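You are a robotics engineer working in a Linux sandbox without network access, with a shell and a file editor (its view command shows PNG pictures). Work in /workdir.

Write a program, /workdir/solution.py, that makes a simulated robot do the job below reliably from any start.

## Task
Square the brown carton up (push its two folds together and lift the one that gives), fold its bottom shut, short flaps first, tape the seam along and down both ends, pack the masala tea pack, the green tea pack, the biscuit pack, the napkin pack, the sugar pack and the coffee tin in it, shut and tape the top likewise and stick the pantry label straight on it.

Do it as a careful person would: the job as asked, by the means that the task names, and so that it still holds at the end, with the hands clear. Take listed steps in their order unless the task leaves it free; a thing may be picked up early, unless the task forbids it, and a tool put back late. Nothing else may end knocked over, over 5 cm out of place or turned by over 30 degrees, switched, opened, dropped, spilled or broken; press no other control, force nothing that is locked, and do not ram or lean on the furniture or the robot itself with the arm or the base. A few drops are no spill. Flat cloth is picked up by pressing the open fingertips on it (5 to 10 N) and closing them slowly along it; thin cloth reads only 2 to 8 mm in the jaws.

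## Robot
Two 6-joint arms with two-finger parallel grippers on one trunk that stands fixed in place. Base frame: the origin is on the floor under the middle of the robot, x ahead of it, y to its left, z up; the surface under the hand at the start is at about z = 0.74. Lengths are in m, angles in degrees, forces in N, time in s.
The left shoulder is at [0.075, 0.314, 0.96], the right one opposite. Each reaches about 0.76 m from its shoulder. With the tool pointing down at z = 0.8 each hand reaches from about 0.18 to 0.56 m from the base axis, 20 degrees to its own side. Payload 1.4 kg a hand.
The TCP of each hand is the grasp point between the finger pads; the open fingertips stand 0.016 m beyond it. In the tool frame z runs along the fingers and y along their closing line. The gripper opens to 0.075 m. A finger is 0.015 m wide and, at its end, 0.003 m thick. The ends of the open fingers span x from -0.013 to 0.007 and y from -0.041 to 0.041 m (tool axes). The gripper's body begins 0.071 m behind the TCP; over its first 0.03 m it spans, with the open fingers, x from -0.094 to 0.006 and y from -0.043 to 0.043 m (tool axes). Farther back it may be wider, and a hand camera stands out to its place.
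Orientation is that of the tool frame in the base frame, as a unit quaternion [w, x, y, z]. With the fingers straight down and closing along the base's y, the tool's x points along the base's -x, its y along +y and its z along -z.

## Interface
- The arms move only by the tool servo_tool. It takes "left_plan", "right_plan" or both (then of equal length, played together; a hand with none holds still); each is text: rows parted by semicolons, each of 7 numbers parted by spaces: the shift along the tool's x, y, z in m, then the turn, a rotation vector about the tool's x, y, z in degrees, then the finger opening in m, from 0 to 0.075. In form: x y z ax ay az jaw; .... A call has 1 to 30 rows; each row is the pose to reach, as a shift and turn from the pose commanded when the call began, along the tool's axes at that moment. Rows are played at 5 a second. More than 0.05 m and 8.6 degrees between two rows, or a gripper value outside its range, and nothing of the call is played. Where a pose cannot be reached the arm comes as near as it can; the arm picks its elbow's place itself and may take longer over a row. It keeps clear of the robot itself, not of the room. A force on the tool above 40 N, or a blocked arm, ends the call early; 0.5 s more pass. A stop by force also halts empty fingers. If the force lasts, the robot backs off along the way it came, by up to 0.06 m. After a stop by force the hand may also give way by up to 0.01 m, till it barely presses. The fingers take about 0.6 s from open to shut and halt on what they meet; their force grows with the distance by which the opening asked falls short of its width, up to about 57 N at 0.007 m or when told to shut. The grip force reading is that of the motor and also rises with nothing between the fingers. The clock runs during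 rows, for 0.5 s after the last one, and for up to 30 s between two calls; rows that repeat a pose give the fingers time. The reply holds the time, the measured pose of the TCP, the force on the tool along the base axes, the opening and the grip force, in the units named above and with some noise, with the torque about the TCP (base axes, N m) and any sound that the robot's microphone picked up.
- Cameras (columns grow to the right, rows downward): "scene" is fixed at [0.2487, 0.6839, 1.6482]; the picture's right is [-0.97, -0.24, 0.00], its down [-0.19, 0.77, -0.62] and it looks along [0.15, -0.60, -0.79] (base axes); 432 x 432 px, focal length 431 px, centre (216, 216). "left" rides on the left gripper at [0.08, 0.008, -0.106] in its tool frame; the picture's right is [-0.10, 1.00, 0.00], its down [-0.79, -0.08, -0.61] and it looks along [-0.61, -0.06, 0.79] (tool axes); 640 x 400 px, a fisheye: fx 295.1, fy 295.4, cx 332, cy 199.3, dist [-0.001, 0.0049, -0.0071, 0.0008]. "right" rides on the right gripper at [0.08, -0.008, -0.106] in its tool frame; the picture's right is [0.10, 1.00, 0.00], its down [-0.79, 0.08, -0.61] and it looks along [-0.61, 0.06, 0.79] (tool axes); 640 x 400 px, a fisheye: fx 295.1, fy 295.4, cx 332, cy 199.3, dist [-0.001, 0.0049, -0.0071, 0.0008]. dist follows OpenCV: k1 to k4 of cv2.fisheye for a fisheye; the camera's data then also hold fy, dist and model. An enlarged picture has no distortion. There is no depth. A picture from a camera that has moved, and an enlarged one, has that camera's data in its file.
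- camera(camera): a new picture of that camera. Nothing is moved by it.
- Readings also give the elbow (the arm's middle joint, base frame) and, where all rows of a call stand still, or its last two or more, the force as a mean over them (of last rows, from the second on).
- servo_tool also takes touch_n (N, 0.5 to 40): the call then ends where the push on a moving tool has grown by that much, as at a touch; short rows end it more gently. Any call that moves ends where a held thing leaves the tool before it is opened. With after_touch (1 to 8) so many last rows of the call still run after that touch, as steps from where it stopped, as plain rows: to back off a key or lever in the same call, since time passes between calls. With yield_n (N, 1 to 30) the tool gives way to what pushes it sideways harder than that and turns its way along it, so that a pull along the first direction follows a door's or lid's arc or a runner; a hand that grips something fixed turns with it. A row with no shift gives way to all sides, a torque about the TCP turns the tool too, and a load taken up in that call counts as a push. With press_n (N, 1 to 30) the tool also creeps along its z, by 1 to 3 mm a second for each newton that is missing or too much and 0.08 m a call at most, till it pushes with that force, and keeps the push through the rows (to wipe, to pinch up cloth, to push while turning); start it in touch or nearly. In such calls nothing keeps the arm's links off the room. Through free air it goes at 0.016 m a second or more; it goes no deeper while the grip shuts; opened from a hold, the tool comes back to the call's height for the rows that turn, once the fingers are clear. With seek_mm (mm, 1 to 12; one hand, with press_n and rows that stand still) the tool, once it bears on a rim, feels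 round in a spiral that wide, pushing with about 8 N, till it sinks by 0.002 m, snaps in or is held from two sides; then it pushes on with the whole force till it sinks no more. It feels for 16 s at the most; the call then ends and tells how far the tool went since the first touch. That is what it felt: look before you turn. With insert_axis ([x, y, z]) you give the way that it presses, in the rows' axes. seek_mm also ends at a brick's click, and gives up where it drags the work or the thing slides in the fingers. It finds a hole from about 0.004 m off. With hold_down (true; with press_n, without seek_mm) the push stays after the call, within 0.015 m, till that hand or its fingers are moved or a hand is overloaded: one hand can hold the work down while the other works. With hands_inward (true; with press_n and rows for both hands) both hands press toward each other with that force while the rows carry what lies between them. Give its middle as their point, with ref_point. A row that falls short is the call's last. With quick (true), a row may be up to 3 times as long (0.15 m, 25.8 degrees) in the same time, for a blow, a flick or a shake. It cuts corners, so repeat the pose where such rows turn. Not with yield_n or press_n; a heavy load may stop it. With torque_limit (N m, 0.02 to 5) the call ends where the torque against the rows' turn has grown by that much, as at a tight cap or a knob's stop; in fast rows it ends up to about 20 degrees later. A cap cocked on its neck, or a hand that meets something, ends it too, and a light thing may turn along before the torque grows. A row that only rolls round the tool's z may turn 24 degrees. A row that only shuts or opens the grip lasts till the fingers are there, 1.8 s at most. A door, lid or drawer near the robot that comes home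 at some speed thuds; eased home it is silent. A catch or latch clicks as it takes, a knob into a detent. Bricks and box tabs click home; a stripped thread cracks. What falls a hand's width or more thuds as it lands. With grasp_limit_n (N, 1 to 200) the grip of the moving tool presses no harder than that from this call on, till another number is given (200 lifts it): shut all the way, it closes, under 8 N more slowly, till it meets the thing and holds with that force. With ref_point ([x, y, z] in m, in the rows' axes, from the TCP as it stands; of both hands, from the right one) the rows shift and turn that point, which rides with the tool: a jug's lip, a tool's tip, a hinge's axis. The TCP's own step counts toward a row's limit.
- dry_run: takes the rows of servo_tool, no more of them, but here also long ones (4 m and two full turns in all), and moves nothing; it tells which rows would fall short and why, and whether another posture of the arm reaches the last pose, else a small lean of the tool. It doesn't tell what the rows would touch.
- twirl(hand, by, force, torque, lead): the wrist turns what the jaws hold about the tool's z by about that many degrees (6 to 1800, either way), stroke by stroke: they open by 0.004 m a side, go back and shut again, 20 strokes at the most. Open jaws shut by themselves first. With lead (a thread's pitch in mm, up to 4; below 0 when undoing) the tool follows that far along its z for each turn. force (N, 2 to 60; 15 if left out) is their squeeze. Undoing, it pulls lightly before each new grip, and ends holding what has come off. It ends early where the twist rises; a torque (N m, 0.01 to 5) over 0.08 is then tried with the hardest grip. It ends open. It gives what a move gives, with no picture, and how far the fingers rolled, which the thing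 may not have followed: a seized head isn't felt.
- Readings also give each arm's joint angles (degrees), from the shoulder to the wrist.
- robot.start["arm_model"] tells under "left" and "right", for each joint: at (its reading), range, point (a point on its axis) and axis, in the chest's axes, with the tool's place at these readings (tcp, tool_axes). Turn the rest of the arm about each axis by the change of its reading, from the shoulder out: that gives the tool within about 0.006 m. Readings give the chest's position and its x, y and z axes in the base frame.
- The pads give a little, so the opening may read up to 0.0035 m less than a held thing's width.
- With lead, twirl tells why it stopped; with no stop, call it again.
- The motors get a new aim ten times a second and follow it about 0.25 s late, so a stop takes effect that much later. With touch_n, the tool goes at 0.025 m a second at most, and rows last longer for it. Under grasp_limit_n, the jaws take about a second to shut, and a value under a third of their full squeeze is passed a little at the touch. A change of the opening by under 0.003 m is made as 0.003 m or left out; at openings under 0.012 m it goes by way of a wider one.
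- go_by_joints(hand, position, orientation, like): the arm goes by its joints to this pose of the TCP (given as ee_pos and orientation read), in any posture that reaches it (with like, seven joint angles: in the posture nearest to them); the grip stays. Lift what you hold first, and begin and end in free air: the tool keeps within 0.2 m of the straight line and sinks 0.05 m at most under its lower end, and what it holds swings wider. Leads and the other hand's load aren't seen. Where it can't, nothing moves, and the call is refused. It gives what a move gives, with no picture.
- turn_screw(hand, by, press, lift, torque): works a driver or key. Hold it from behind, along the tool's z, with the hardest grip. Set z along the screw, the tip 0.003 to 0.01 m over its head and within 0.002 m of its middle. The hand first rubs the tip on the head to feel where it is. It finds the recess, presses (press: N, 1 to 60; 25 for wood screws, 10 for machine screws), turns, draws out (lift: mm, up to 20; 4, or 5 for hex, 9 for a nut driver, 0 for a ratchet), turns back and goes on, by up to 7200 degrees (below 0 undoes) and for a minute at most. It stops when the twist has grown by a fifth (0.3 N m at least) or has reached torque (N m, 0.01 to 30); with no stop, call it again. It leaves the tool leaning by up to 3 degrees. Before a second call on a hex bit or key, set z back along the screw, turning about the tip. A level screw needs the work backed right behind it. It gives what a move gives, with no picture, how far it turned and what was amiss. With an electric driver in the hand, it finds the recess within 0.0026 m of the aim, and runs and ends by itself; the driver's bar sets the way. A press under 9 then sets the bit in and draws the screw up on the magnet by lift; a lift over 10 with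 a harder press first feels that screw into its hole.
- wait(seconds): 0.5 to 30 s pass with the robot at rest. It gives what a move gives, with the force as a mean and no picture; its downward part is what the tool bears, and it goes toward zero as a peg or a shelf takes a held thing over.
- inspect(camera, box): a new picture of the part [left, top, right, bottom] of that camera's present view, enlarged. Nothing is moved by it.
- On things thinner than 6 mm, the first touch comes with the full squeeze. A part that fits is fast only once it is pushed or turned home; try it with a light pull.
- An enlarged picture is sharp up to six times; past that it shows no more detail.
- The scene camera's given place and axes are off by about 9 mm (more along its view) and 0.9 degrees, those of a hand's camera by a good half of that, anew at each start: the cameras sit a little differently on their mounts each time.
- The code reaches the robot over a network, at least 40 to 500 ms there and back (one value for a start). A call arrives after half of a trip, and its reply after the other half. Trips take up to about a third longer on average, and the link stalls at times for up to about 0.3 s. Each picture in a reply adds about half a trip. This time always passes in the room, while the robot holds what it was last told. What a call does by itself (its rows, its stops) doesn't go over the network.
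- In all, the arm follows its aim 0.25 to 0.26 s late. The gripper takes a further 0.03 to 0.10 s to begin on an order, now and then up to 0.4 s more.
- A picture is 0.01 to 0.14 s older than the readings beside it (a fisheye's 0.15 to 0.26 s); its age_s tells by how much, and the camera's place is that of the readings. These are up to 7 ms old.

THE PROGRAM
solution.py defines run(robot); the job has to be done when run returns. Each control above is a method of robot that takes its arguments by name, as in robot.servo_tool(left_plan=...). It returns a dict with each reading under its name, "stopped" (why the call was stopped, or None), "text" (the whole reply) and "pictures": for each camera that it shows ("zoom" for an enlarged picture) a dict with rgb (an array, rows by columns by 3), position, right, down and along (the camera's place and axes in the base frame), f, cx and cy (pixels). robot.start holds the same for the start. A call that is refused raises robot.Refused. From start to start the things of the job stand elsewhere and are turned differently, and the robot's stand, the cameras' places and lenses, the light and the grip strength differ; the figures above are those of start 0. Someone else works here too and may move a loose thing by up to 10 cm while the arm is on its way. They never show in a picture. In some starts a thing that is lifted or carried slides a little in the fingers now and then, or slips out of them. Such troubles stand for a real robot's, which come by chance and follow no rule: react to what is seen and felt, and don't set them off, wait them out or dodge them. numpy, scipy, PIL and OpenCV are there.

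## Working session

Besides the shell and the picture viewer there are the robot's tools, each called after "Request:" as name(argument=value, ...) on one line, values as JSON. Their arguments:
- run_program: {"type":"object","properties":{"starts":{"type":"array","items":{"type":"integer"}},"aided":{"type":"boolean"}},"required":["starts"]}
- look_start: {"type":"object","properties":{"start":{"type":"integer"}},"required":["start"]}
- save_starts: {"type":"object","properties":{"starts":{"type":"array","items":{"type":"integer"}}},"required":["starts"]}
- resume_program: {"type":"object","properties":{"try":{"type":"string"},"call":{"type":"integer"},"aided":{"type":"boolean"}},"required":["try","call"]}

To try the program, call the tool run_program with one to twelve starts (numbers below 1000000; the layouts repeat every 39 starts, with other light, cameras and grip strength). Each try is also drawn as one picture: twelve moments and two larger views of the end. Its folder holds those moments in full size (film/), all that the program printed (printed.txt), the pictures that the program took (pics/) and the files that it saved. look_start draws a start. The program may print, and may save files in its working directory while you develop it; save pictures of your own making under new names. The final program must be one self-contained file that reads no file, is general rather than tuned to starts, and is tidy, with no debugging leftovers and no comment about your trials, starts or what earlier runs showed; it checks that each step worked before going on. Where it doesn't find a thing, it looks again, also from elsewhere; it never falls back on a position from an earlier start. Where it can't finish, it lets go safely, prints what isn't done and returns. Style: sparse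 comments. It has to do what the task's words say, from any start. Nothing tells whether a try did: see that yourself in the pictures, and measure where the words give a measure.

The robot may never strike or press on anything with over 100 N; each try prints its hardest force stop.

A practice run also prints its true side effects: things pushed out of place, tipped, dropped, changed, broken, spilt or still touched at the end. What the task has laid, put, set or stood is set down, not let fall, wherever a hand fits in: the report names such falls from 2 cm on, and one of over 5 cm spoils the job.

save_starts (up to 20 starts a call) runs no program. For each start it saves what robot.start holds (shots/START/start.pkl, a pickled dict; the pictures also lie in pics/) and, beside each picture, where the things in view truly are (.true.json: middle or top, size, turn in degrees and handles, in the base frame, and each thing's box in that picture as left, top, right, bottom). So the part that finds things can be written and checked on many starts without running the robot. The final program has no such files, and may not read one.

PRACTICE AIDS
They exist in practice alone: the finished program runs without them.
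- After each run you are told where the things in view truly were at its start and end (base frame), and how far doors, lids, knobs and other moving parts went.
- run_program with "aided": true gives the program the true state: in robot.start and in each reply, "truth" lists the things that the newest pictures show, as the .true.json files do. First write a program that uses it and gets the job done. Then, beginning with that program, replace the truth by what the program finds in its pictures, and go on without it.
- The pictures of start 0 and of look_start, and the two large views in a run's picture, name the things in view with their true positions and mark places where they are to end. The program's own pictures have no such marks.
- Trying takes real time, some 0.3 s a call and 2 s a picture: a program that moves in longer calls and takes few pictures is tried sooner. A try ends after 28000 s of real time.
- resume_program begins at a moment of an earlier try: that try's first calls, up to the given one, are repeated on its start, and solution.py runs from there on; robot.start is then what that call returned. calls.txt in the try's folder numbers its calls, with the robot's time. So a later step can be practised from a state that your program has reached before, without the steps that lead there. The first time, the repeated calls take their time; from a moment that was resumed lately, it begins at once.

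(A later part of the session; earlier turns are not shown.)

```bash
cd /workdir && wc -l src/*.py exp/dev.py exp/dev2.py exp/full.py && cat exp/dev2.py exp/full.py && cat tools/log.sh
```

```text
   242 src/a_base.py
    42 src/a_view.py
   229 src/b_motion.py
   148 src/c_calibrate.py
   224 src/d_vision.py
    88 src/e_carton.py
   176 src/f_scene.py
   249 src/g_goods.py
   121 src/h_square.py
   168 src/i_turn.py
   190 src/j_flaps.py
   238 src/k_tape.py
    70 src/l_pack.py
   118 src/m_label.py
    55 exp/dev.py
   145 exp/dev2.py
     6 exp/full.py
  2509 total


# ---- dev layer 2: logging robot, state snapshots
import time
def freeze(v):
    if isinstance(v,dict): return {k:freeze(x) for k,x in v.items()}
    if isinstance(v,(list,tuple)): return type(v)(freeze(x) for x in v)
    if type(v).__name__ in globals() and isinstance(globals()[type(v).__name__],type) and hasattr(v,'__dict__'):
        return {'__c':type(v).__name__,**{k:freeze(x) for k,x in v.__dict__.items() if k not in('robot','rig') and not callable(x)}}
    return v
def thaw(v):
        d={k:thaw(x) for k,x in v.items() if k!='__c'}
        if '__c' not in v: return d
        o=object.__new__(globals()[v['__c']]); o.__dict__.update(d); return o
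    if isinstance(v,(list,tuple)): return type(v)(thaw(x) for x in v)
    return v
class Spy:
    def __init__(s,robot): s.r=robot; s.start=robot.start; s.T=dict(truth(robot.start)); s.now=dict(s.T); s.n=0; s.t0=time.time()
    def __getattr__(s,k):
        f=getattr(s.r,k)
        if k=='Refused' or not callable(f): return f
        def call(**a):
            r=f(**a); s.n+=1; s.now=truth(r); s.T.update(s.now); return r
        return call
def mark(g,tag,*state):
    """snapshot for resuming: resume at the printed call"""
    g.wait(0.5) if hasattr(g,'wait') else setattr(g,'last',g.robot.wait(seconds=0.5))
    pickle.dump((g.last['clock'],g.robot.n,freeze((g,)+state)),open(f'mark_{tag}.pkl','wb'))
    print(f'[{tag} call {g.robot.n} t={g.last["clock"]:.0f} real {time.time()-g.robot.t0:.0f}]')
def restore(robot,run,tag):
    c,n,st=pickle.load(open(f'/workdir/runs/{run}/mark_{tag}.pkl','rb')); st=thaw(st); g=st[0]
    g.__dict__.setdefault('weight',dict.fromkeys(HANDS)); g.heard=''
    old={h:g.reading(h) for h in HANDS}; g.robot=Spy(robot); g.robot.n=n; g.last=robot.start
    d=max(np.linalg.norm(g.reading(h).p-old[h].p) for h in HANDS)
    if d>0.002: print('RESUME MISMATCH',d)
    return st
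def keepviews(g,tag,views):
    pickle.dump((freeze(views),dict(g.robot.T),g.grey,dict(g.robot.now)),open(f'views_{tag}.pkl','wb'))
def off(P,Q,per=360): return f"{np.round((P.p-Q.p)[:2]*1000).astype(int).tolist()} {wrap(yaw_of(P)-yaw_of(Q),per):.1f}"
def true_sheet(T):
    P=carton_pose({n:t for n,t in T.items()})[0]; return Pose([*P.p[:2],TABLE],rot(Z,yaw_of(P)))
def scene_errors(S,T):
    t=T['pantry label']; o=['label '+off(S.label,Pose(t['centre'],rot(Z,t['yaw']+90)),180),'gun '+off(S.gun,gun_truth(T))]
    if S.sheet is not None: o.append('sheet '+off(S.sheet,true_sheet(T),180))
    o+=[n[:3]+' '+off(P,Pose(T[n]['centre'],rot(Z,T[n]['yaw'])),180 if 'tin' not in n else .01) for n,P in S.goods.items()]
    print(' | '.join(o))
Rig=_Rig
def rp(g,tag):
    print(' ',tag,*[f"{h[0]} F{np.round(g.force(h)).astype(int).tolist()} w{g.width(h)}" for h in HANDS if np.linalg.norm(g.force(h))>2.5 or g.jaw[h]==0],cstate(g.robot.now),(g.ended or '')[:50])
def true_good(g,n):
    t=g.robot.T[n]; return Pose(t['centre'],rot(Z,t['yaw']))
def traced(name,say):
    f=globals()[name]
    def w(*a,**k):
        r=f(*a,**k); s=say(r,*a,**k)
        if s: print(f't{a[0].last["clock"]:.0f} c{a[0].robot.n} {name}',s,(a[0].ended or '')[:60])
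        return r
    globals()[name]=w
def carton_err(g,C):
    try: M,th=carton_mid(g.robot.now)
    except Exception: return 'unseen'
    y=M.R[:,1]; z=M.R[:,0]*np.sign(M.R[:,0]@C.pose.R[:,2]); y=y*np.sign(y@C.pose.R[:,1]); e=M.R@vec(0,-cosd(th),sind(th)); x=cross(y,z); e*=np.sign(e@x)
    return f"at {np.round(C.middle(),3).tolist()} yaw {C.yaw():.1f} err {np.round(1000*(C.middle()-M.p)).astype(int).tolist()} {wrap(C.yaw()-math.degrees(math.atan2(-y[0],y[1])),180):.1f} skew {C.skew:.1f}/{math.degrees(math.asin(e@y)):.1f} {[round(v) for v in C.flaps.values()]} {flaps(g.robot.now)}"
LOOKS=[]
_find_carton=find_carton
def find_carton(sight,guess,**k):
    r=_find_carton(sight,guess,**k); LOOKS.append(r[1])
    pickle.dump(freeze((sight.views,sight.grey,guess,k,r,SPY[0].now)),open(f'carton_{SPY[0].n:04d}.pkl','wb')); return r
SPY=[]
_si=Spy.__init__
def _init(s,robot): _si(s,robot); SPY[:]=[s]
Spy.__init__=_init
per=lambda n: .01 if n==TIN else 180
traced('see_good',lambda r,g,S,n,h: f"{n[:3]} {r} err {off(S.goods[n],true_good(g,n),per(n))}")
traced('pick',lambda r,g,S,n,h,way: f"{n[:3]} {h} {way} {r is not None} w {g.width(h)} inhand {np.round(1000*(g.pose(h).inv()@true_good(g,n).p)).astype(int).tolist()} believed {r and np.round(1000*r.inv().p).astype(int).tolist()}")
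traced('put',lambda r,g,S,n,h,grip,goal: f"{n[:3]} {r} {np.round(goal.p,3).tolist()} err {off(goal,true_good(g,n),per(n))}")
traced('drag',lambda r,g,S,n,h,R,goal: f"{n[:3]} {h} err {off(goal,true_good(g,n),per(n))}")
traced('see_sheet',lambda r,g,S: f"{np.round(r.p[:2],3).tolist()} {yaw_of(r):.0f} err {off(r,true_sheet(g.robot.now))}")
traced('see_carton',lambda r,g,S,**k: f"q{LOOKS[-1]:.2f} "+carton_err(g,r))
def grip_truth(g):
    return gun_full(g,g.robot.T).inv()@g.pose('right')
def gs(g,S,tag,grip,file='log.txt'):
    s=''
    if 'red tape gun' in g.robot.now:
        G=gun_full(g,g.robot.now); P=G.inv()@g.pose('right')
        s=f"a{math.degrees(math.atan2(P.R[0,2],-P.R[2,2])):.0f} tcp{np.round(1000*P.p).astype(int).tolist()}"
        try:
            O=Pose(carton_mid(g.robot.T)[0].p+HIGH/2*Z,S.carton.pose.R); s+=f" true{np.round(1000*(O.inv()@(G@ROLLER))).astype(int).tolist()} C{np.round(1000*O.p).astype(int).tolist()}"
        except Exception: pass
    with open(file,'a') as f: builtins.print(' ',tag,s,'F',np.round(g.force('right')).astype(int).tolist(),' '.join(str(v) for k,v in g.last.items() if 'sound' in k or 'heard' in k),(g.ended or '')[:90],file=f)
traced('grasp_gun',lambda r,g,S,grip: f"{r} w {g.width('right')} gun {np.round(S.gun.p,3).tolist()} {yaw_of(S.gun):.0f} err {off(S.gun,gun_truth(g.robot.T))}")
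import traceback,builtins
_play=Rig.play
def _logged(g,rows,**k):
    r=_play(g,rows,**k)
    with open('trace.txt','a') as f: builtins.print(g.robot.n,f"t{g.last['clock']:.0f}",'>'.join([s.name for s in traceback.extract_stack()[-6:-2] if s.name not in('w','<lambda>')][-2:]),*[f"{h[0]}{np.round(1000*g.pose(h).p).astype(int).tolist()}F{np.round(g.force(h)).astype(int).tolist()}w{1000*g.width(h):.0f}".replace(' ','') for h in rows],cstate(g.robot.now),file=f)
    if r: print(f'STOP c{g.robot.n}',[f.name for f in traceback.extract_stack()[-5:-2]],r.replace('approached as far as the arm can','')[:170],[g.joints(h).round().astype(int).tolist() for h in rows])
    return r
Rig.play=_logged
def print(*a,**k):
    with open('log.txt','a') as f: builtins.print(*a,**k,file=f)
def resumed(robot):
    s=robot.start; best=None
    for f in sorted(glob.glob(f'/workdir/runs/*_start{start_no()}/marks.txt'),reverse=True):
        for line in open(f):
            tag,call,clock,*p=line.split()
            d=abs(float(clock)-s['clock'])*.002+np.abs(np.array(p,float)-(s['left_ee_pos']+s['right_ee_pos'])).max()
            if best is None or d<best[0]-2e-4: best=(d,f.split('/')[-2],tag)
    print('resume',best); return best[2],restore(robot,*best[1:])
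_mark=mark
def mark(g,tag,*state):
    _mark(g,tag,*state)
    with open('marks.txt','a') as f: builtins.print(tag,g.robot.n,g.last['clock'],*g.last['left_ee_pos'],*g.last['right_ee_pos'],file=f)
_calibrate=calibrate
def calibrate(g,views,touches=()):
    if touches and SPY: pickle.dump(freeze((g,views,touches,g.robot.T)),open('stock.pkl','wb'))
    return _calibrate(g,views,touches)
def drive(robot,steps,stop=None):
    """steps: list of (tag, function(rig, scene))"""
    tag='stock'
    try:
        if robot.start.get('clock'): tag,(g,S)=resumed(robot)
        else:
            g=Rig(Spy(robot)); S=take_stock(g); scene_errors(S,g.robot.T); mark(g,'stock',S)
        tags=['stock']+[t for t,_ in steps]
        for tag,f in steps[tags.index(tag):]:
            f(g,S); mark(g,tag,S)
            if tag==stop: break
        builtins.print('ok',tag)
    except Exception as e:
        print([(f.name,f.line[:60]) for f in traceback.extract_tb(e.__traceback__)[-3:]],repr(e)); builtins.print('FAILED',tag,repr(e)[:150])
def good_in(g,S,n):
    t=g.robot.now.get(n)
    if not t: return 'unseen'
    try: M=carton_mid(g.robot.T)[0]; p=S.carton.pose.R.T@(np.array(t['centre'])-M.p)
    except Exception: return 'nocarton'
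    return f"in{np.round(1000*p[:2]).astype(int).tolist()} h{1000*(t['centre'][2]-GOODS[n][1][2]/2-TABLE-FLOOR):.0f} yaw{wrap(t['yaw']+90-S.carton.yaw(),180):.0f} tilt{t.get('tilt','')}"
traced('stow',lambda r,g,S,n,grip: f"{n[:3]} {r} "+' | '.join(f'{m[:3]} {good_in(g,S,m)}' for m in list(SLOTS)[:list(SLOTS).index(n)+1]))
def ls(g,tag,pic=None):
    t=g.robot.now.get('pantry label')
    print(' ',tag,t and (t['centre'],t['yaw'],t['tilt'],t['size'],t['foot_top_z'],'inhand',np.round(1000*(g.pose('right').inv()@t['centre'])).astype(int).tolist()),*[f"{h[0]} F{np.round(g.force(h)).astype(int).tolist()} w{g.width(h)}" for h in HANDS],[v for k,v in g.last.items() if 'sound' in k or 'heard' in k],(g.ended or '')[:60])
    if pic is not None:
        v=View(g.robot.start['pictures']['scene']) if 'scene' in g.robot.start.get('pictures',{}) else View(g.robot.camera(camera='scene')['pictures']['scene'])
        c=v.project(pic[None])[0]; r=42; g.robot.inspect(camera='scene',box=[int(c[0]-r),int(c[1]-r),int(c[0]+r),int(c[1]+r)])
def stands(g,S): set_on_end(g,S,S.bench)
def finish(g,S):
    rest(g,S); g.robot.camera(camera='scene')
STAGES=[('room',make_room),('square',square_up),('stands',stands),('flaps',fold_bottom),('strip1',tape_end),('half',half_turn),('strip2',tape_end),('upright',turn_upright),('packed',pack),('top',fold_top),('strip3',tape_end),('half2',half_turn),('strip4',tape_end),('gun',return_gun),('label',stick_label),('end',finish)]
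def run(robot):
    drive(robot,STAGES)
#!/bin/bash
# log.sh [run] [pattern] : logs of the last (or given) run
r=${1:-$(ls /workdir/runs | tail -1 | cut -c1-3)}
for d in /workdir/runs/${r}*; do echo "== $(basename $d)"; grep -E "${2:-.}" $d/log.txt | tail -${3:-60} | cut -c1-${4:-210}; done
```

```bash
cd /workdir && cat exp/dev.py && tools/log.sh 094 | cut -c1-220 | head -150
```

```text
# ---- dev
import pickle,os,glob
_Rig=Rig
def truth(r):
    t = r.get('truth') or []
    if isinstance(t, dict): t = t.get('things', t)
    return {x['name']: x for x in t}
def gun_truth(T):
    t=T['red tape gun']; R=rot(Z,t['yaw'])
    return Pose(np.array(t['centre'])+R@vec(0.037,0.0095,0),R)
def gun_full(g,T):
    t=T['red tape gun']; c,h=np.array(t['centre']),np.array(t['handles'][0])
    gy=g.pose('right').R[:,1]
    d=c-h
    gy=gy*np.sign(gy@d) if abs(gy@d)>0.006 else gy
    e=unit(d); n=unit(gy-e*(e@gy)); a=math.atan2(0.0175,0.093)
    gx=e*math.cos(a)-n*math.sin(a); gy=e*math.sin(a)+n*math.cos(a)
    R=np.column_stack([gx,gy,np.cross(gx,gy)])
    return Pose(c+R@vec(0.037,0.0095,0),R)
def start_no(): return int(os.getcwd().split('start')[-1])
def theta(T):
    for n in ('left','right'):
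        if f'brown carton {n} wall' in T: return T[f'brown carton {n} wall']['now']
    return 180-T['brown carton back wall']['now']
def wall_frames(th):
    t=0.00175; c,s=math.cos(math.radians(th)),math.sin(math.radians(th))
    e=vec(0,-c,s); n=vec(0,s,c); a=vec(0,-0.125,t); b=vec(0,0.125,t)
    return dict(front=(vec(0,0,0),Z,None), right=(a+0.085*e-t*n,n,a), left=(b+0.085*e+t*n,-n,b+0.17*e), back=(vec(0,0,t)+0.17*e+t*Z,-Z,a+0.17*e))
def carton_pose(T):
    """(pose of the front wall's centre, theta) from whatever parts are seen"""
    def fit(th):
        W=wall_frames(th); A,B=[],[]
        for n,t in T.items():
            w=n.split()[2:]
            if not n.startswith('brown carton') or w==['inside']: continue
            if not w: A.append(0*Z); B.append(t['centre']); continue
            c,nn,pv=W[w[0]]
            if w[1]=='wall': A+=[c,pv]; B+=[t['centre'],t['pivot']]; continue
            d=X if w[1]=='top' else -X; a=math.radians(t['now']); p=c+0.0505*d
            A+=[p,p+0.0425*(math.cos(a)*d+math.sin(a)*nn)]; B+=[t['pivot'],t['centre']]
        A,B=np.array(A),np.array(B); R=Rotation.align_vectors(B-B.mean(0),A-A.mean(0))[0].as_matrix()
        P=Pose(B.mean(0)-R@A.mean(0),R); return P,np.abs(P@A-B).max()
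    try: th=theta(T)
    except KeyError: th=min(np.arange(60,110,1.0),key=lambda a:fit(a)[1])
    return fit(th)[0],th
def carton_mid(T):
    P,th=carton_pose(T); W=wall_frames(th); return Pose(P@((W['left'][0]+W['right'][0])/2),P.R),th
def flaps(T):
    return ' '.join(''.join(w[0] for w in n.split()[2:4])+f"={t['now']:.0f}" for n,t in sorted(T.items()) if n.endswith('flap') and abs(t['now'])>1.5)
def cstate(T):
    try: M,th=carton_mid(T)
    except Exception as e: return 'unseen'
    return f"M {np.round(M.p,3).tolist()} rv {np.round(np.degrees(rotvec(M.R))).astype(int).tolist()} th {th:.0f} {flaps(T)}"
== 094_start10
label [-3, 9] 1.2 | gun [4, 5] -0.5 | sheet [-1, 3] 0.7 | mas [-4, 5] 0.3 | gre [34, 40] -0.8 | bis [-2, 6] -1.2 | cof [-5, 5] 0.0 | sug [-4, 6] 1.6 | nap [122, 19] 64.8
[stock call 123 t=190 real 131]
t195 c127 see_sheet [0.429, 0.026] 7 err [-3, 0] 1.0 
t222 c148 see_sheet [0.364, -0.054] 2 err [-2, 0] 2.0 
[('drive', 'f(g,S); mark(g,tag,S)'), ('make_room', 'clear(rig, scene, zones, later)'), ('clear', "raise Failed('no room could be made for the carton')")] Failed('no room could be made for the carton')
== 094_start12
label [-14, -5] -0.8 | gun [-13, -2] -0.5 | sheet [-6, -5] -1.0 | mas [-5, -4] -1.4 | gre [-5, -4] -3.0 | bis [-8, 0] -1.8 | cof [-5, -4] -0.0 | sug [-3, -5] -0.5 | nap [-5, 2] -8.0
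[stock call 124 t=193 real 120]
t199 c128 see_sheet [0.432, -0.039] 0 err [-10, -6] -0.4 
t226 c149 see_sheet [0.367, -0.022] 1 err [-10, -6] -0.5 
t232 c152 see_good bis True err [-6, -3] -2.4 
t240 c157 pick bis left (0, 0.0, 0) True w 0.0391 inhand [-3, 8, 8] believed [-4, 0, 7] 
t250 c162 put bis True [0.44, 0.2, 0.755] err [-7, -1] 0.0 
t258 c165 see_good sug True err [-4, 0] 1.8 
t276 c175 see_good sug True err [1, 3] 0.1 
t276 c175 drag sug left err [-1, -1] -0.5 
t280 c177 see_good mas True err [-12, -1] -0.3 
t296 c187 see_good mas True err [-8, -3] -0.6 
t296 c187 drag mas left err [-13, 5] -1.4 
[room call 188 t=297 real 176]
t304 c192 see_sheet [0.366, -0.02] 1 err [-11, -4] -0.1 
  poked l F[-2, 2, 6] w0.0 r F[0, -8, -1] w0.0751 M [0.378, -0.088, 0.748] rv [0, 0, 1] th 2  
  55 [ 0.00027798 -0.21301624  0.13418672] -0.107 l F[-1, 3, 5] w0.0 r F[-2, -7, 2] w0.0751 M [0.376, -0.056, 0.808] rv [0, 0, 2] th 50  
  104 l F[-2, 4, 5] w0.0 r F[0, 0, 12] w0.0749 M [0.374, 0.016, 0.829] rv [1, 0, 2] th 103 lt=4 
  135 l F[0, -1, -1] w0.0 r F[0, -4, 11] w0.0749 M [0.373, 0.043, 0.803] rv [0, 0, 2] th 135  
  held l F[1, 0, 0] w0.0 r F[-1, -1, 9] w0.0749 M [0.373, 0.043, 0.803] rv [0, 0, 2] th 135  
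t373 c215 see_carton q0.95 at [0.366, -0.012, 0.828] yaw 2.0 err [-9, 2, 0] -0.3 skew 2.8/3.7 [0, 0, 0, 0]  
[square call 216 t=375 real 214]
  pinched l F[0, 0, -1] w0.0031 M [0.399, -0.015, 0.85] rv [0, 13, 0] th 90 bb=-13 
  hang l F[-9, 4, -4] w0.0031 M [0.392, -0.032, 0.883] rv [-3, 86, 1] th 89 bb=-3 
  down l F[8, -4, 5] w0.0031 M [0.387, -0.031, 0.876] rv [-2, 90, 1] th 89  
[('stands', 'def stands(g,S): set_on_end(g,S,S.bench)'), ('set_on_end', 'if not see_carton(rig, scene, lying, skews=None if lying.shu'), ('w', 'r=f(*a,**k); s=say(r,*a,**k)')] TypeError('<lambda>() takes 3 posi
== 094_start18
label [-7, -7] -0.8 | gun [-13, -6] 0.4 | sheet [-6, -7] -0.2 | mas [-6, -5] -0.6 | gre [-2, -6] -1.0 | bis [-1, -4] -1.9 | cof [-5, -5] -0.0 | sug [-1, -5] 0.3 | nap [-5, -8] -4.0
[stock call 95 t=152 real 102]
t157 c97 see_good bis True err [-2, -5] -0.4 
t166 c102 pick bis left (0, 0.0, 0) True w 0.0388 inhand [-8, -7, 8] believed [-2, 0, 8] 
t172 c107 put bis True [0.45, 0.22, 0.755] err [-4, -5] -1.0 
t179 c109 see_good mas True err [-9, -2] -0.7 
t186 c113 pick mas left (-20, 0.0, -12) True w 0.0462 inhand [-13, 8, 24] believed [-3, 0, 15] 
t195 c118 put mas True [0.25, 0.22, 0.76] err [-6, -5] -1.0 
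t204 c122 see_sheet [0.336, -0.067] 7 err [-5, -9] -1.5 
t229 c142 see_sheet [0.347, -0.024] 2 err [-8, -3] -0.0 
[room call 143 t=230 real 140]
t234 c147 see_sheet [0.351, -0.029] 2 err [-4, -9] -0.0 
  poked l F[-1, 2, 5] w0.0 M [0.358, -0.103, 0.747] rv [0, 0, 2] th 2  
  55 [ 0.00162855 -0.15990578  0.13224364] -0.089 l F[-1, 2, 5] w0.0 r F[-2, -1, -2] w0.0749 M [0.359, -0.103, 0.747] rv [0, 0, 2] th 2  
  104 l F[-1, 2, 6] w0.0 r F[-3, -2, 0] w0.0749 M [0.358, -0.103, 0.747] rv [0, 0, 2] th 2  
  135 l F[-1, 0, 0] w0.0 r F[-2, -2, 1] w0.0749 M [0.358, -0.103, 0.747] rv [0, 0, 2] th 2  
  held l F[0, 1, 0] w0.0 M [0.358, -0.103, 0.747] rv [0, 0, 2] th 2  
t302 c168 see_carton q0.98 at [0.353, -0.117, 0.742] yaw 2.4 err [-6, -14, -5] 0.1 skew -90.1/-88.0 [0, 0, 0, 0]  
  poked l F[-2, 3, 7] w0.0 M [0.358, -0.102, 0.747] rv [0, 0, 2] th 2  
  55 [ 0.00069712 -0.16088297  0.13507127] -0.089 l F[-2, 3, 6] w0.0 M [0.359, -0.102, 0.747] rv [0, 0, 2] th 2  
  104 l F[-2, 3, 6] w0.0 M [0.358, -0.102, 0.747] rv [0, 0, 2] th 2  
  135 l F[0, 1, 0] w0.0 r F[-2, -2, -1] w0.0749 M [0.358, -0.102, 0.747] rv [0, 0, 2] th 2  
  held l F[1, -1, -1] w0.0 M [0.358, -0.102, 0.747] rv [0, 0, 2] th 2  
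t372 c189 see_carton q0.98 at [0.352, -0.115, 0.742] yaw 2.8 err [-6, -13, -5] 0.5 skew -89.8/-88.0 [0, 0, 0, 0]  
  poked l F[-2, 2, 7] w0.0 r F[-3, 0, -1] w0.0749 M [0.358, -0.102, 0.747] rv [0, 0, 2] th 2  
  55 [ 0.00043925 -0.162078    0.13444022] -0.089 l F[-1, 2, 7] w0.0 M [0.359, -0.102, 0.747] rv [0, 0, 2] th 2  
  104 l F[-2, 2, 6] w0.0 M [0.358, -0.102, 0.747] rv [0, 0, 2] th 2  
  135 l F[0, -1, -1] w0.0 r F[4, 3, 0] w0.0749 M [0.358, -0.102, 0.747] rv [0, 0, 2] th 2  
  held l F[0, 0, -1] w0.0 M [0.358, -0.102, 0.747] rv [0, 0, 2] th 2  
t442 c210 see_carton q0.97 at [0.352, -0.116, 0.741] yaw 2.6 err [-6, -14, -6] 0.3 skew -90.2/-88.0 [0, 0, 0, 0]  
  poked l F[-1, 3, 6] w0.0 r F[0, -8, -1] w0.0749 M [0.357, -0.095, 0.749] rv [0, 0, 3] th 2  
  55 [ 0.00244325 -0.21631525  0.13448427] -0.109 l F[-1, 4, 7] w0.0 r F[0, -7, 5] w0.0749 M [0.356, -0.063, 0.809] rv [0, 0, 3] th 50  
  104 l F[-2, 3, 5] w0.0 r F[2, 0, 14] w0.0749 M [0.352, 0.007, 0.828] rv [1, 0, 3] th 103 lt=3 
  135 l F[0, 0, -1] w0.0 r F[-4, -5, 3] w0.0749 M [0.349, 0.046, 0.804] rv [0, 0, 3] th 135  
  held l F[1, 0, 0] w0.0 r F[0, -3, 4] w0.0749 M [0.349, 0.047, 0.804] rv [0, 0, 3] th 135  
t514 c234 see_carton q0.95 at [0.345, -0.012, 0.828] yaw 3.1 err [-8, -2, 0] -0.4 skew 0.7/1.9 [0, 0, 0, 0]  
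[square call 235 t=516 real 251]
  pinched l F[0, 0, 1] w0.0032 M [0.378, -0.009, 0.848] rv [0, 12, 4] th 91 bb=-15 
  hang l F[-6, 4, -4] w0.0032 M [0.364, -0.028, 0.882] rv [-3, 86, 4] th 89 bb=-3 
  down l F[5, -4, 4] w0.0032 M [0.361, -0.029, 0.876] rv [-3, 90, 3] th 89  
[('stands', 'def stands(g,S): set_on_end(g,S,S.bench)'), ('set_on_end', 'if not see_carton(rig, scene, lying, skews=None if lying.shu'), ('w', 'r=f(*a,**k); s=say(r,*a,**k)')] TypeError('<lambda>() takes 3 posi
== 094_start4
label [-7, -4] 0.6 | gun [4, -5] -1.8 | sheet [1, -7] 0.5 | mas [2, -4] 0.6 | gre [1, -4] 0.2 | bis [1, -7] 3.8 | cof [0, -3] -0.0 | sug [3, -4] -7.7 | nap [0, -1] 0.1
[stock call 110 t=185 real 113]
t191 c114 see_sheet [0.419, -0.111] 20 err [0, -12] 0.2 
t223 c135 see_sheet [0.365, -0.065] 4 err [-5, -6] 0.6 
t252 c156 see_sheet [0.361, -0.061] 4 err [-7, -5] 2.1 
t259 c159 see_good nap True err [1, -7] -0.5 
t268 c164 pick nap left (0, 0.0, 0) True w 0.0433 inhand [3, -1, 12] believed [-3, 0, 12] 
t277 c170 put nap True [0.48, 0.16, 0.753] err [4, -5] 0.0 
t281 c172 see_good sug True err [-2, -5] -0.7 
t291 c178 pick sug left (-20, 0.0, 12) True w 0.0422 inhand [-1, -6, 25] believed [-2, 0, 12] 
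t306 c184 put sug True [0.57, 0.08, 0.757] err [-3, -1] 0.0 
t314 c187 see_good bis True err [-2, -6] -1.4 
t333 c198 see_good bis True err [0, -4] 0.9 
t333 c198 drag bis left err [1, -11] 3.8 
t345 c201 see_good mas True err [-1, -1] -0.2 
t360 c211 see_good mas True err [0, -4] -0.3 
t360 c211 drag mas right err [2, -4] 0.6 
t368 c213 see_good mas True err [-2, -1] 1.6 
t377 c218 pick mas right (0, 0.0, 0) True w 0.0448 inhand [-3, 1, 13] believed [-1, 0, 13] 
t388 c224 put mas True [0.32, 0.0, 0.771] err [0, -4] 0.0 
t401 c227 see_good mas True err [0, -4] 0.0 
STOP c232 ['clear', 'w', 'pick'] stopped in row 4 (left hand): the held thing left the tool; the commanded pose is now the measured one [[53, 40, 82, 58, 90, -37]]
t414 c233 pick mas left (0, 0.0, 0) False w 0.0733 inhand [-3, -1, 82] believed None 
t415 c235 see_good mas True err [0, -4] -0.4 
t424 c240 pick mas left (0, 0.0, 0) True w 0.0452 inhand [-1, -2, 15] believed [-4, 0, 12] 
t434 c245 put mas True [0.32, 0.21, 0.76] err [2, -2] 0.0 
[room call 246 t=435 real 236]
t441 c250 see_sheet [0.361, -0.062] 3 err [-7, -5] 1.4 
  poked l F[-1, 3, 5] w0.0 r F[0, -7, 0] w0.0749 M [0.369, -0.128, 0.748] rv [-1, 0, 2] th 2  
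  55 [-0.00073193 -0.21548175  0.13179477] -0.105 l F[-1, 3, 6] w0.0 r F[0, -6, 4] w0.0749 M [0.366, -0.097, 0.807] rv [0, 0, 2] th 48  
  104 l F[0, 4, 5] w0.0 r F[-1, 0, 16] w0.0749 M [0.363, -0.025, 0.829] rv [1, 0, 2] th 102 lt=2 
  135 l F[-1, -1, -1] w0.0 r F[-2, -4, 11] w0.0749 M [0.36, -0.011, 0.804] rv [0, 0, 3] th 135  
  held l F[0, 0, -2] w0.0 r F[0, -3, 12] w0.0749 M [0.36, -0.011, 0.804] rv [0, 0, 3] th 135  
t514 c272 see_carton q0.94 at [0.363, -0.075, 0.828] yaw 3.3 err [0, -8, 0] -0.1 skew 1.8/3.7 [0, 0, 0, 0]  
[square call 273 t=516 real 278]
  pinched l F[-1, 1, 0] w0.003 M [0.385, -0.066, 0.848] rv [0, 12, 3] th 92 bb=-15 
  hang l F[-7, 5, -4] w0.003 M [0.361, -0.024, 0.883] rv [-2, 84, 2] th 92 bb=-3 
  down l F[4, -2, 4] w0.003 M [0.365, -0.025, 0.878] rv [-2, 88, 2] th 92 bb=2 
[('stands', 'def stands(g,S): set_on_end(g,S,S.bench)'), ('set_on_end', 'if not see_carton(rig, scene, lying, skews=None if lying.shu'), ('w', 'r=f(*a,**k); s=say(r,*a,**k)')] TypeError('<lambda>() takes 3 posi
== 094_start5
label [2, 4] -1.2 | gun [8, 2] -1.3 | sheet [2, 0] 0.9 | mas [0, 1] 1.2 | gre [-1, 1] -0.2 | bis [2, 6] -1.4 | cof [0, 3] 0.0 | sug [0, 2] -1.8 | nap [-11, 7] 0.8
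[stock call 100 t=160 real 105]
t167 c104 see_sheet [0.375, -0.045] 9 err [1, -1] 0.9 
t195 c125 see_sheet [0.366, -0.05] 2 err [2, 7] 0.8 
t200 c128 see_good mas True err [-1, 4] 1.1 
t208 c132 pick mas left (0, 0.0, 0) True w 0.0451 inhand [-2, -2, 15] believed [-4, 0, 15] 
t216 c137 put mas True [0.36, 0.21, 0.76] err [-2, 4] 0.0 
t220 c139 see_good bis True err [-4, -1] -0.1 
STOP c146 ['clear', 'w', 'pick'] stopped in row 4 (left hand): the held thing left the tool; the commanded pose is now the measured one [[29, 73, 35, 61, 131, 89]]
t230 c146 pick bis left (40, 0.0, -12) True w 0.0403 inhand [-1, -1, 23] believed [-6, 0, 12] stopped in row 4 (left hand): the held thing left the tool; 
t241 c151 put bis True [0.6, 0.12, 0.755] err [-7, 13] 1.0 
[room call 152 t=242 real 146]
t248 c156 see_sheet [0.367, -0.051] 1 err [3, 6] 0.2 
  poked l F[0, 3, 6] w0.0 r F[2, -8, -1] w0.0749 M [0.367, -0.123, 0.749] rv [0, 0, 1] th 3  
  55 [-0.00155978 -0.21553164  0.13252462] -0.108 l F[0, 4, 4] w0.0 r F[0, -6, 4] w0.0749 M [0.367, -0.091, 0.809] rv [0, 0, 1] th 49  
  104 l F[0, 3, 4] w0.0 r F[-4, -1, 14] w0.0745 M [0.365, -0.02, 0.829] rv [1, 0, 1] th 103 lt=4 
  135 l F[-1, 0, -1] w0.0 r F[3, 0, 12] w0.0749 M [0.365, 0.008, 0.804] rv [0, 0, 1] th 135  
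  held l F[0, -1, 0] w0.0 r F[2, -2, 10] w0.0749 M [0.365, 0.008, 0.804] rv [0, 0, 1] th 135  
t319 c179 see_carton q0.92 at [0.366, -0.044, 0.828] yaw 2.6 err [-1, 6, 0] 1.5 skew 7.3/3.7 [0, 0, 0, 0]  
[square call 180 t=321 real 190]
  pinched l F[1, 0, 2] w0.0032 M [0.39, -0.048, 0.849] rv [0, 13, 1] th 92 bb=-14 
  hang l F[-8, 6, -5] w0.0032 M [0.352, -0.037, 0.878] rv [-2, 89, 2] th 90  
  down l F[3, -2, 6] w0.0032 M [0.352, -0.038, 0.875] rv [-2, 90, 2] th 90 bb=2 
[('stands', 'def stands(g,S): set_on_end(g,S,S.bench)'), ('set_on_end', 'if not see_carton(rig, scene, lying, skews=None if lying.shu'), ('w', 'r=f(*a,**k); s=say(r,*a,**k)')] TypeError('<lambda>() takes 3 posi
== 094_start7
label [-8, 3] -1.4 | gun [-1, -1] -1.1 | sheet [-5, -3] 0.4 | mas [-4, 2] -1.3 | gre [-6, -1] -0.3 | bis [-8, 1] -1.5 | cof [-6, 1] 0.0 | sug [-1, 1] 0.6 | nap [5, -3] -3.7
[stock call 101 t=175 real 99]
t180 c103 see_good mas True err [-5, -2] -1.2 
t190 c108 pick mas left (0, 0.0, 0) True w 0.0452 inhand [-6, 6, 15] believed [-5, 0, 14] 
t203 c113 put mas True [0.28, 0.24, 0.76] err [-6, 3] -1.0 
t213 c117 see_sheet [0.373, -0.105] 17 err [-5, -8] 0.1 
t244 c138 see_sheet [0.362, -0.068] 3 err [-11, -8] 0.5 
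[room call 139 t=246 real 133]
t248 c143 see_sheet [0.36, -0.064] 5 err [-12, -3] 2.7 
```

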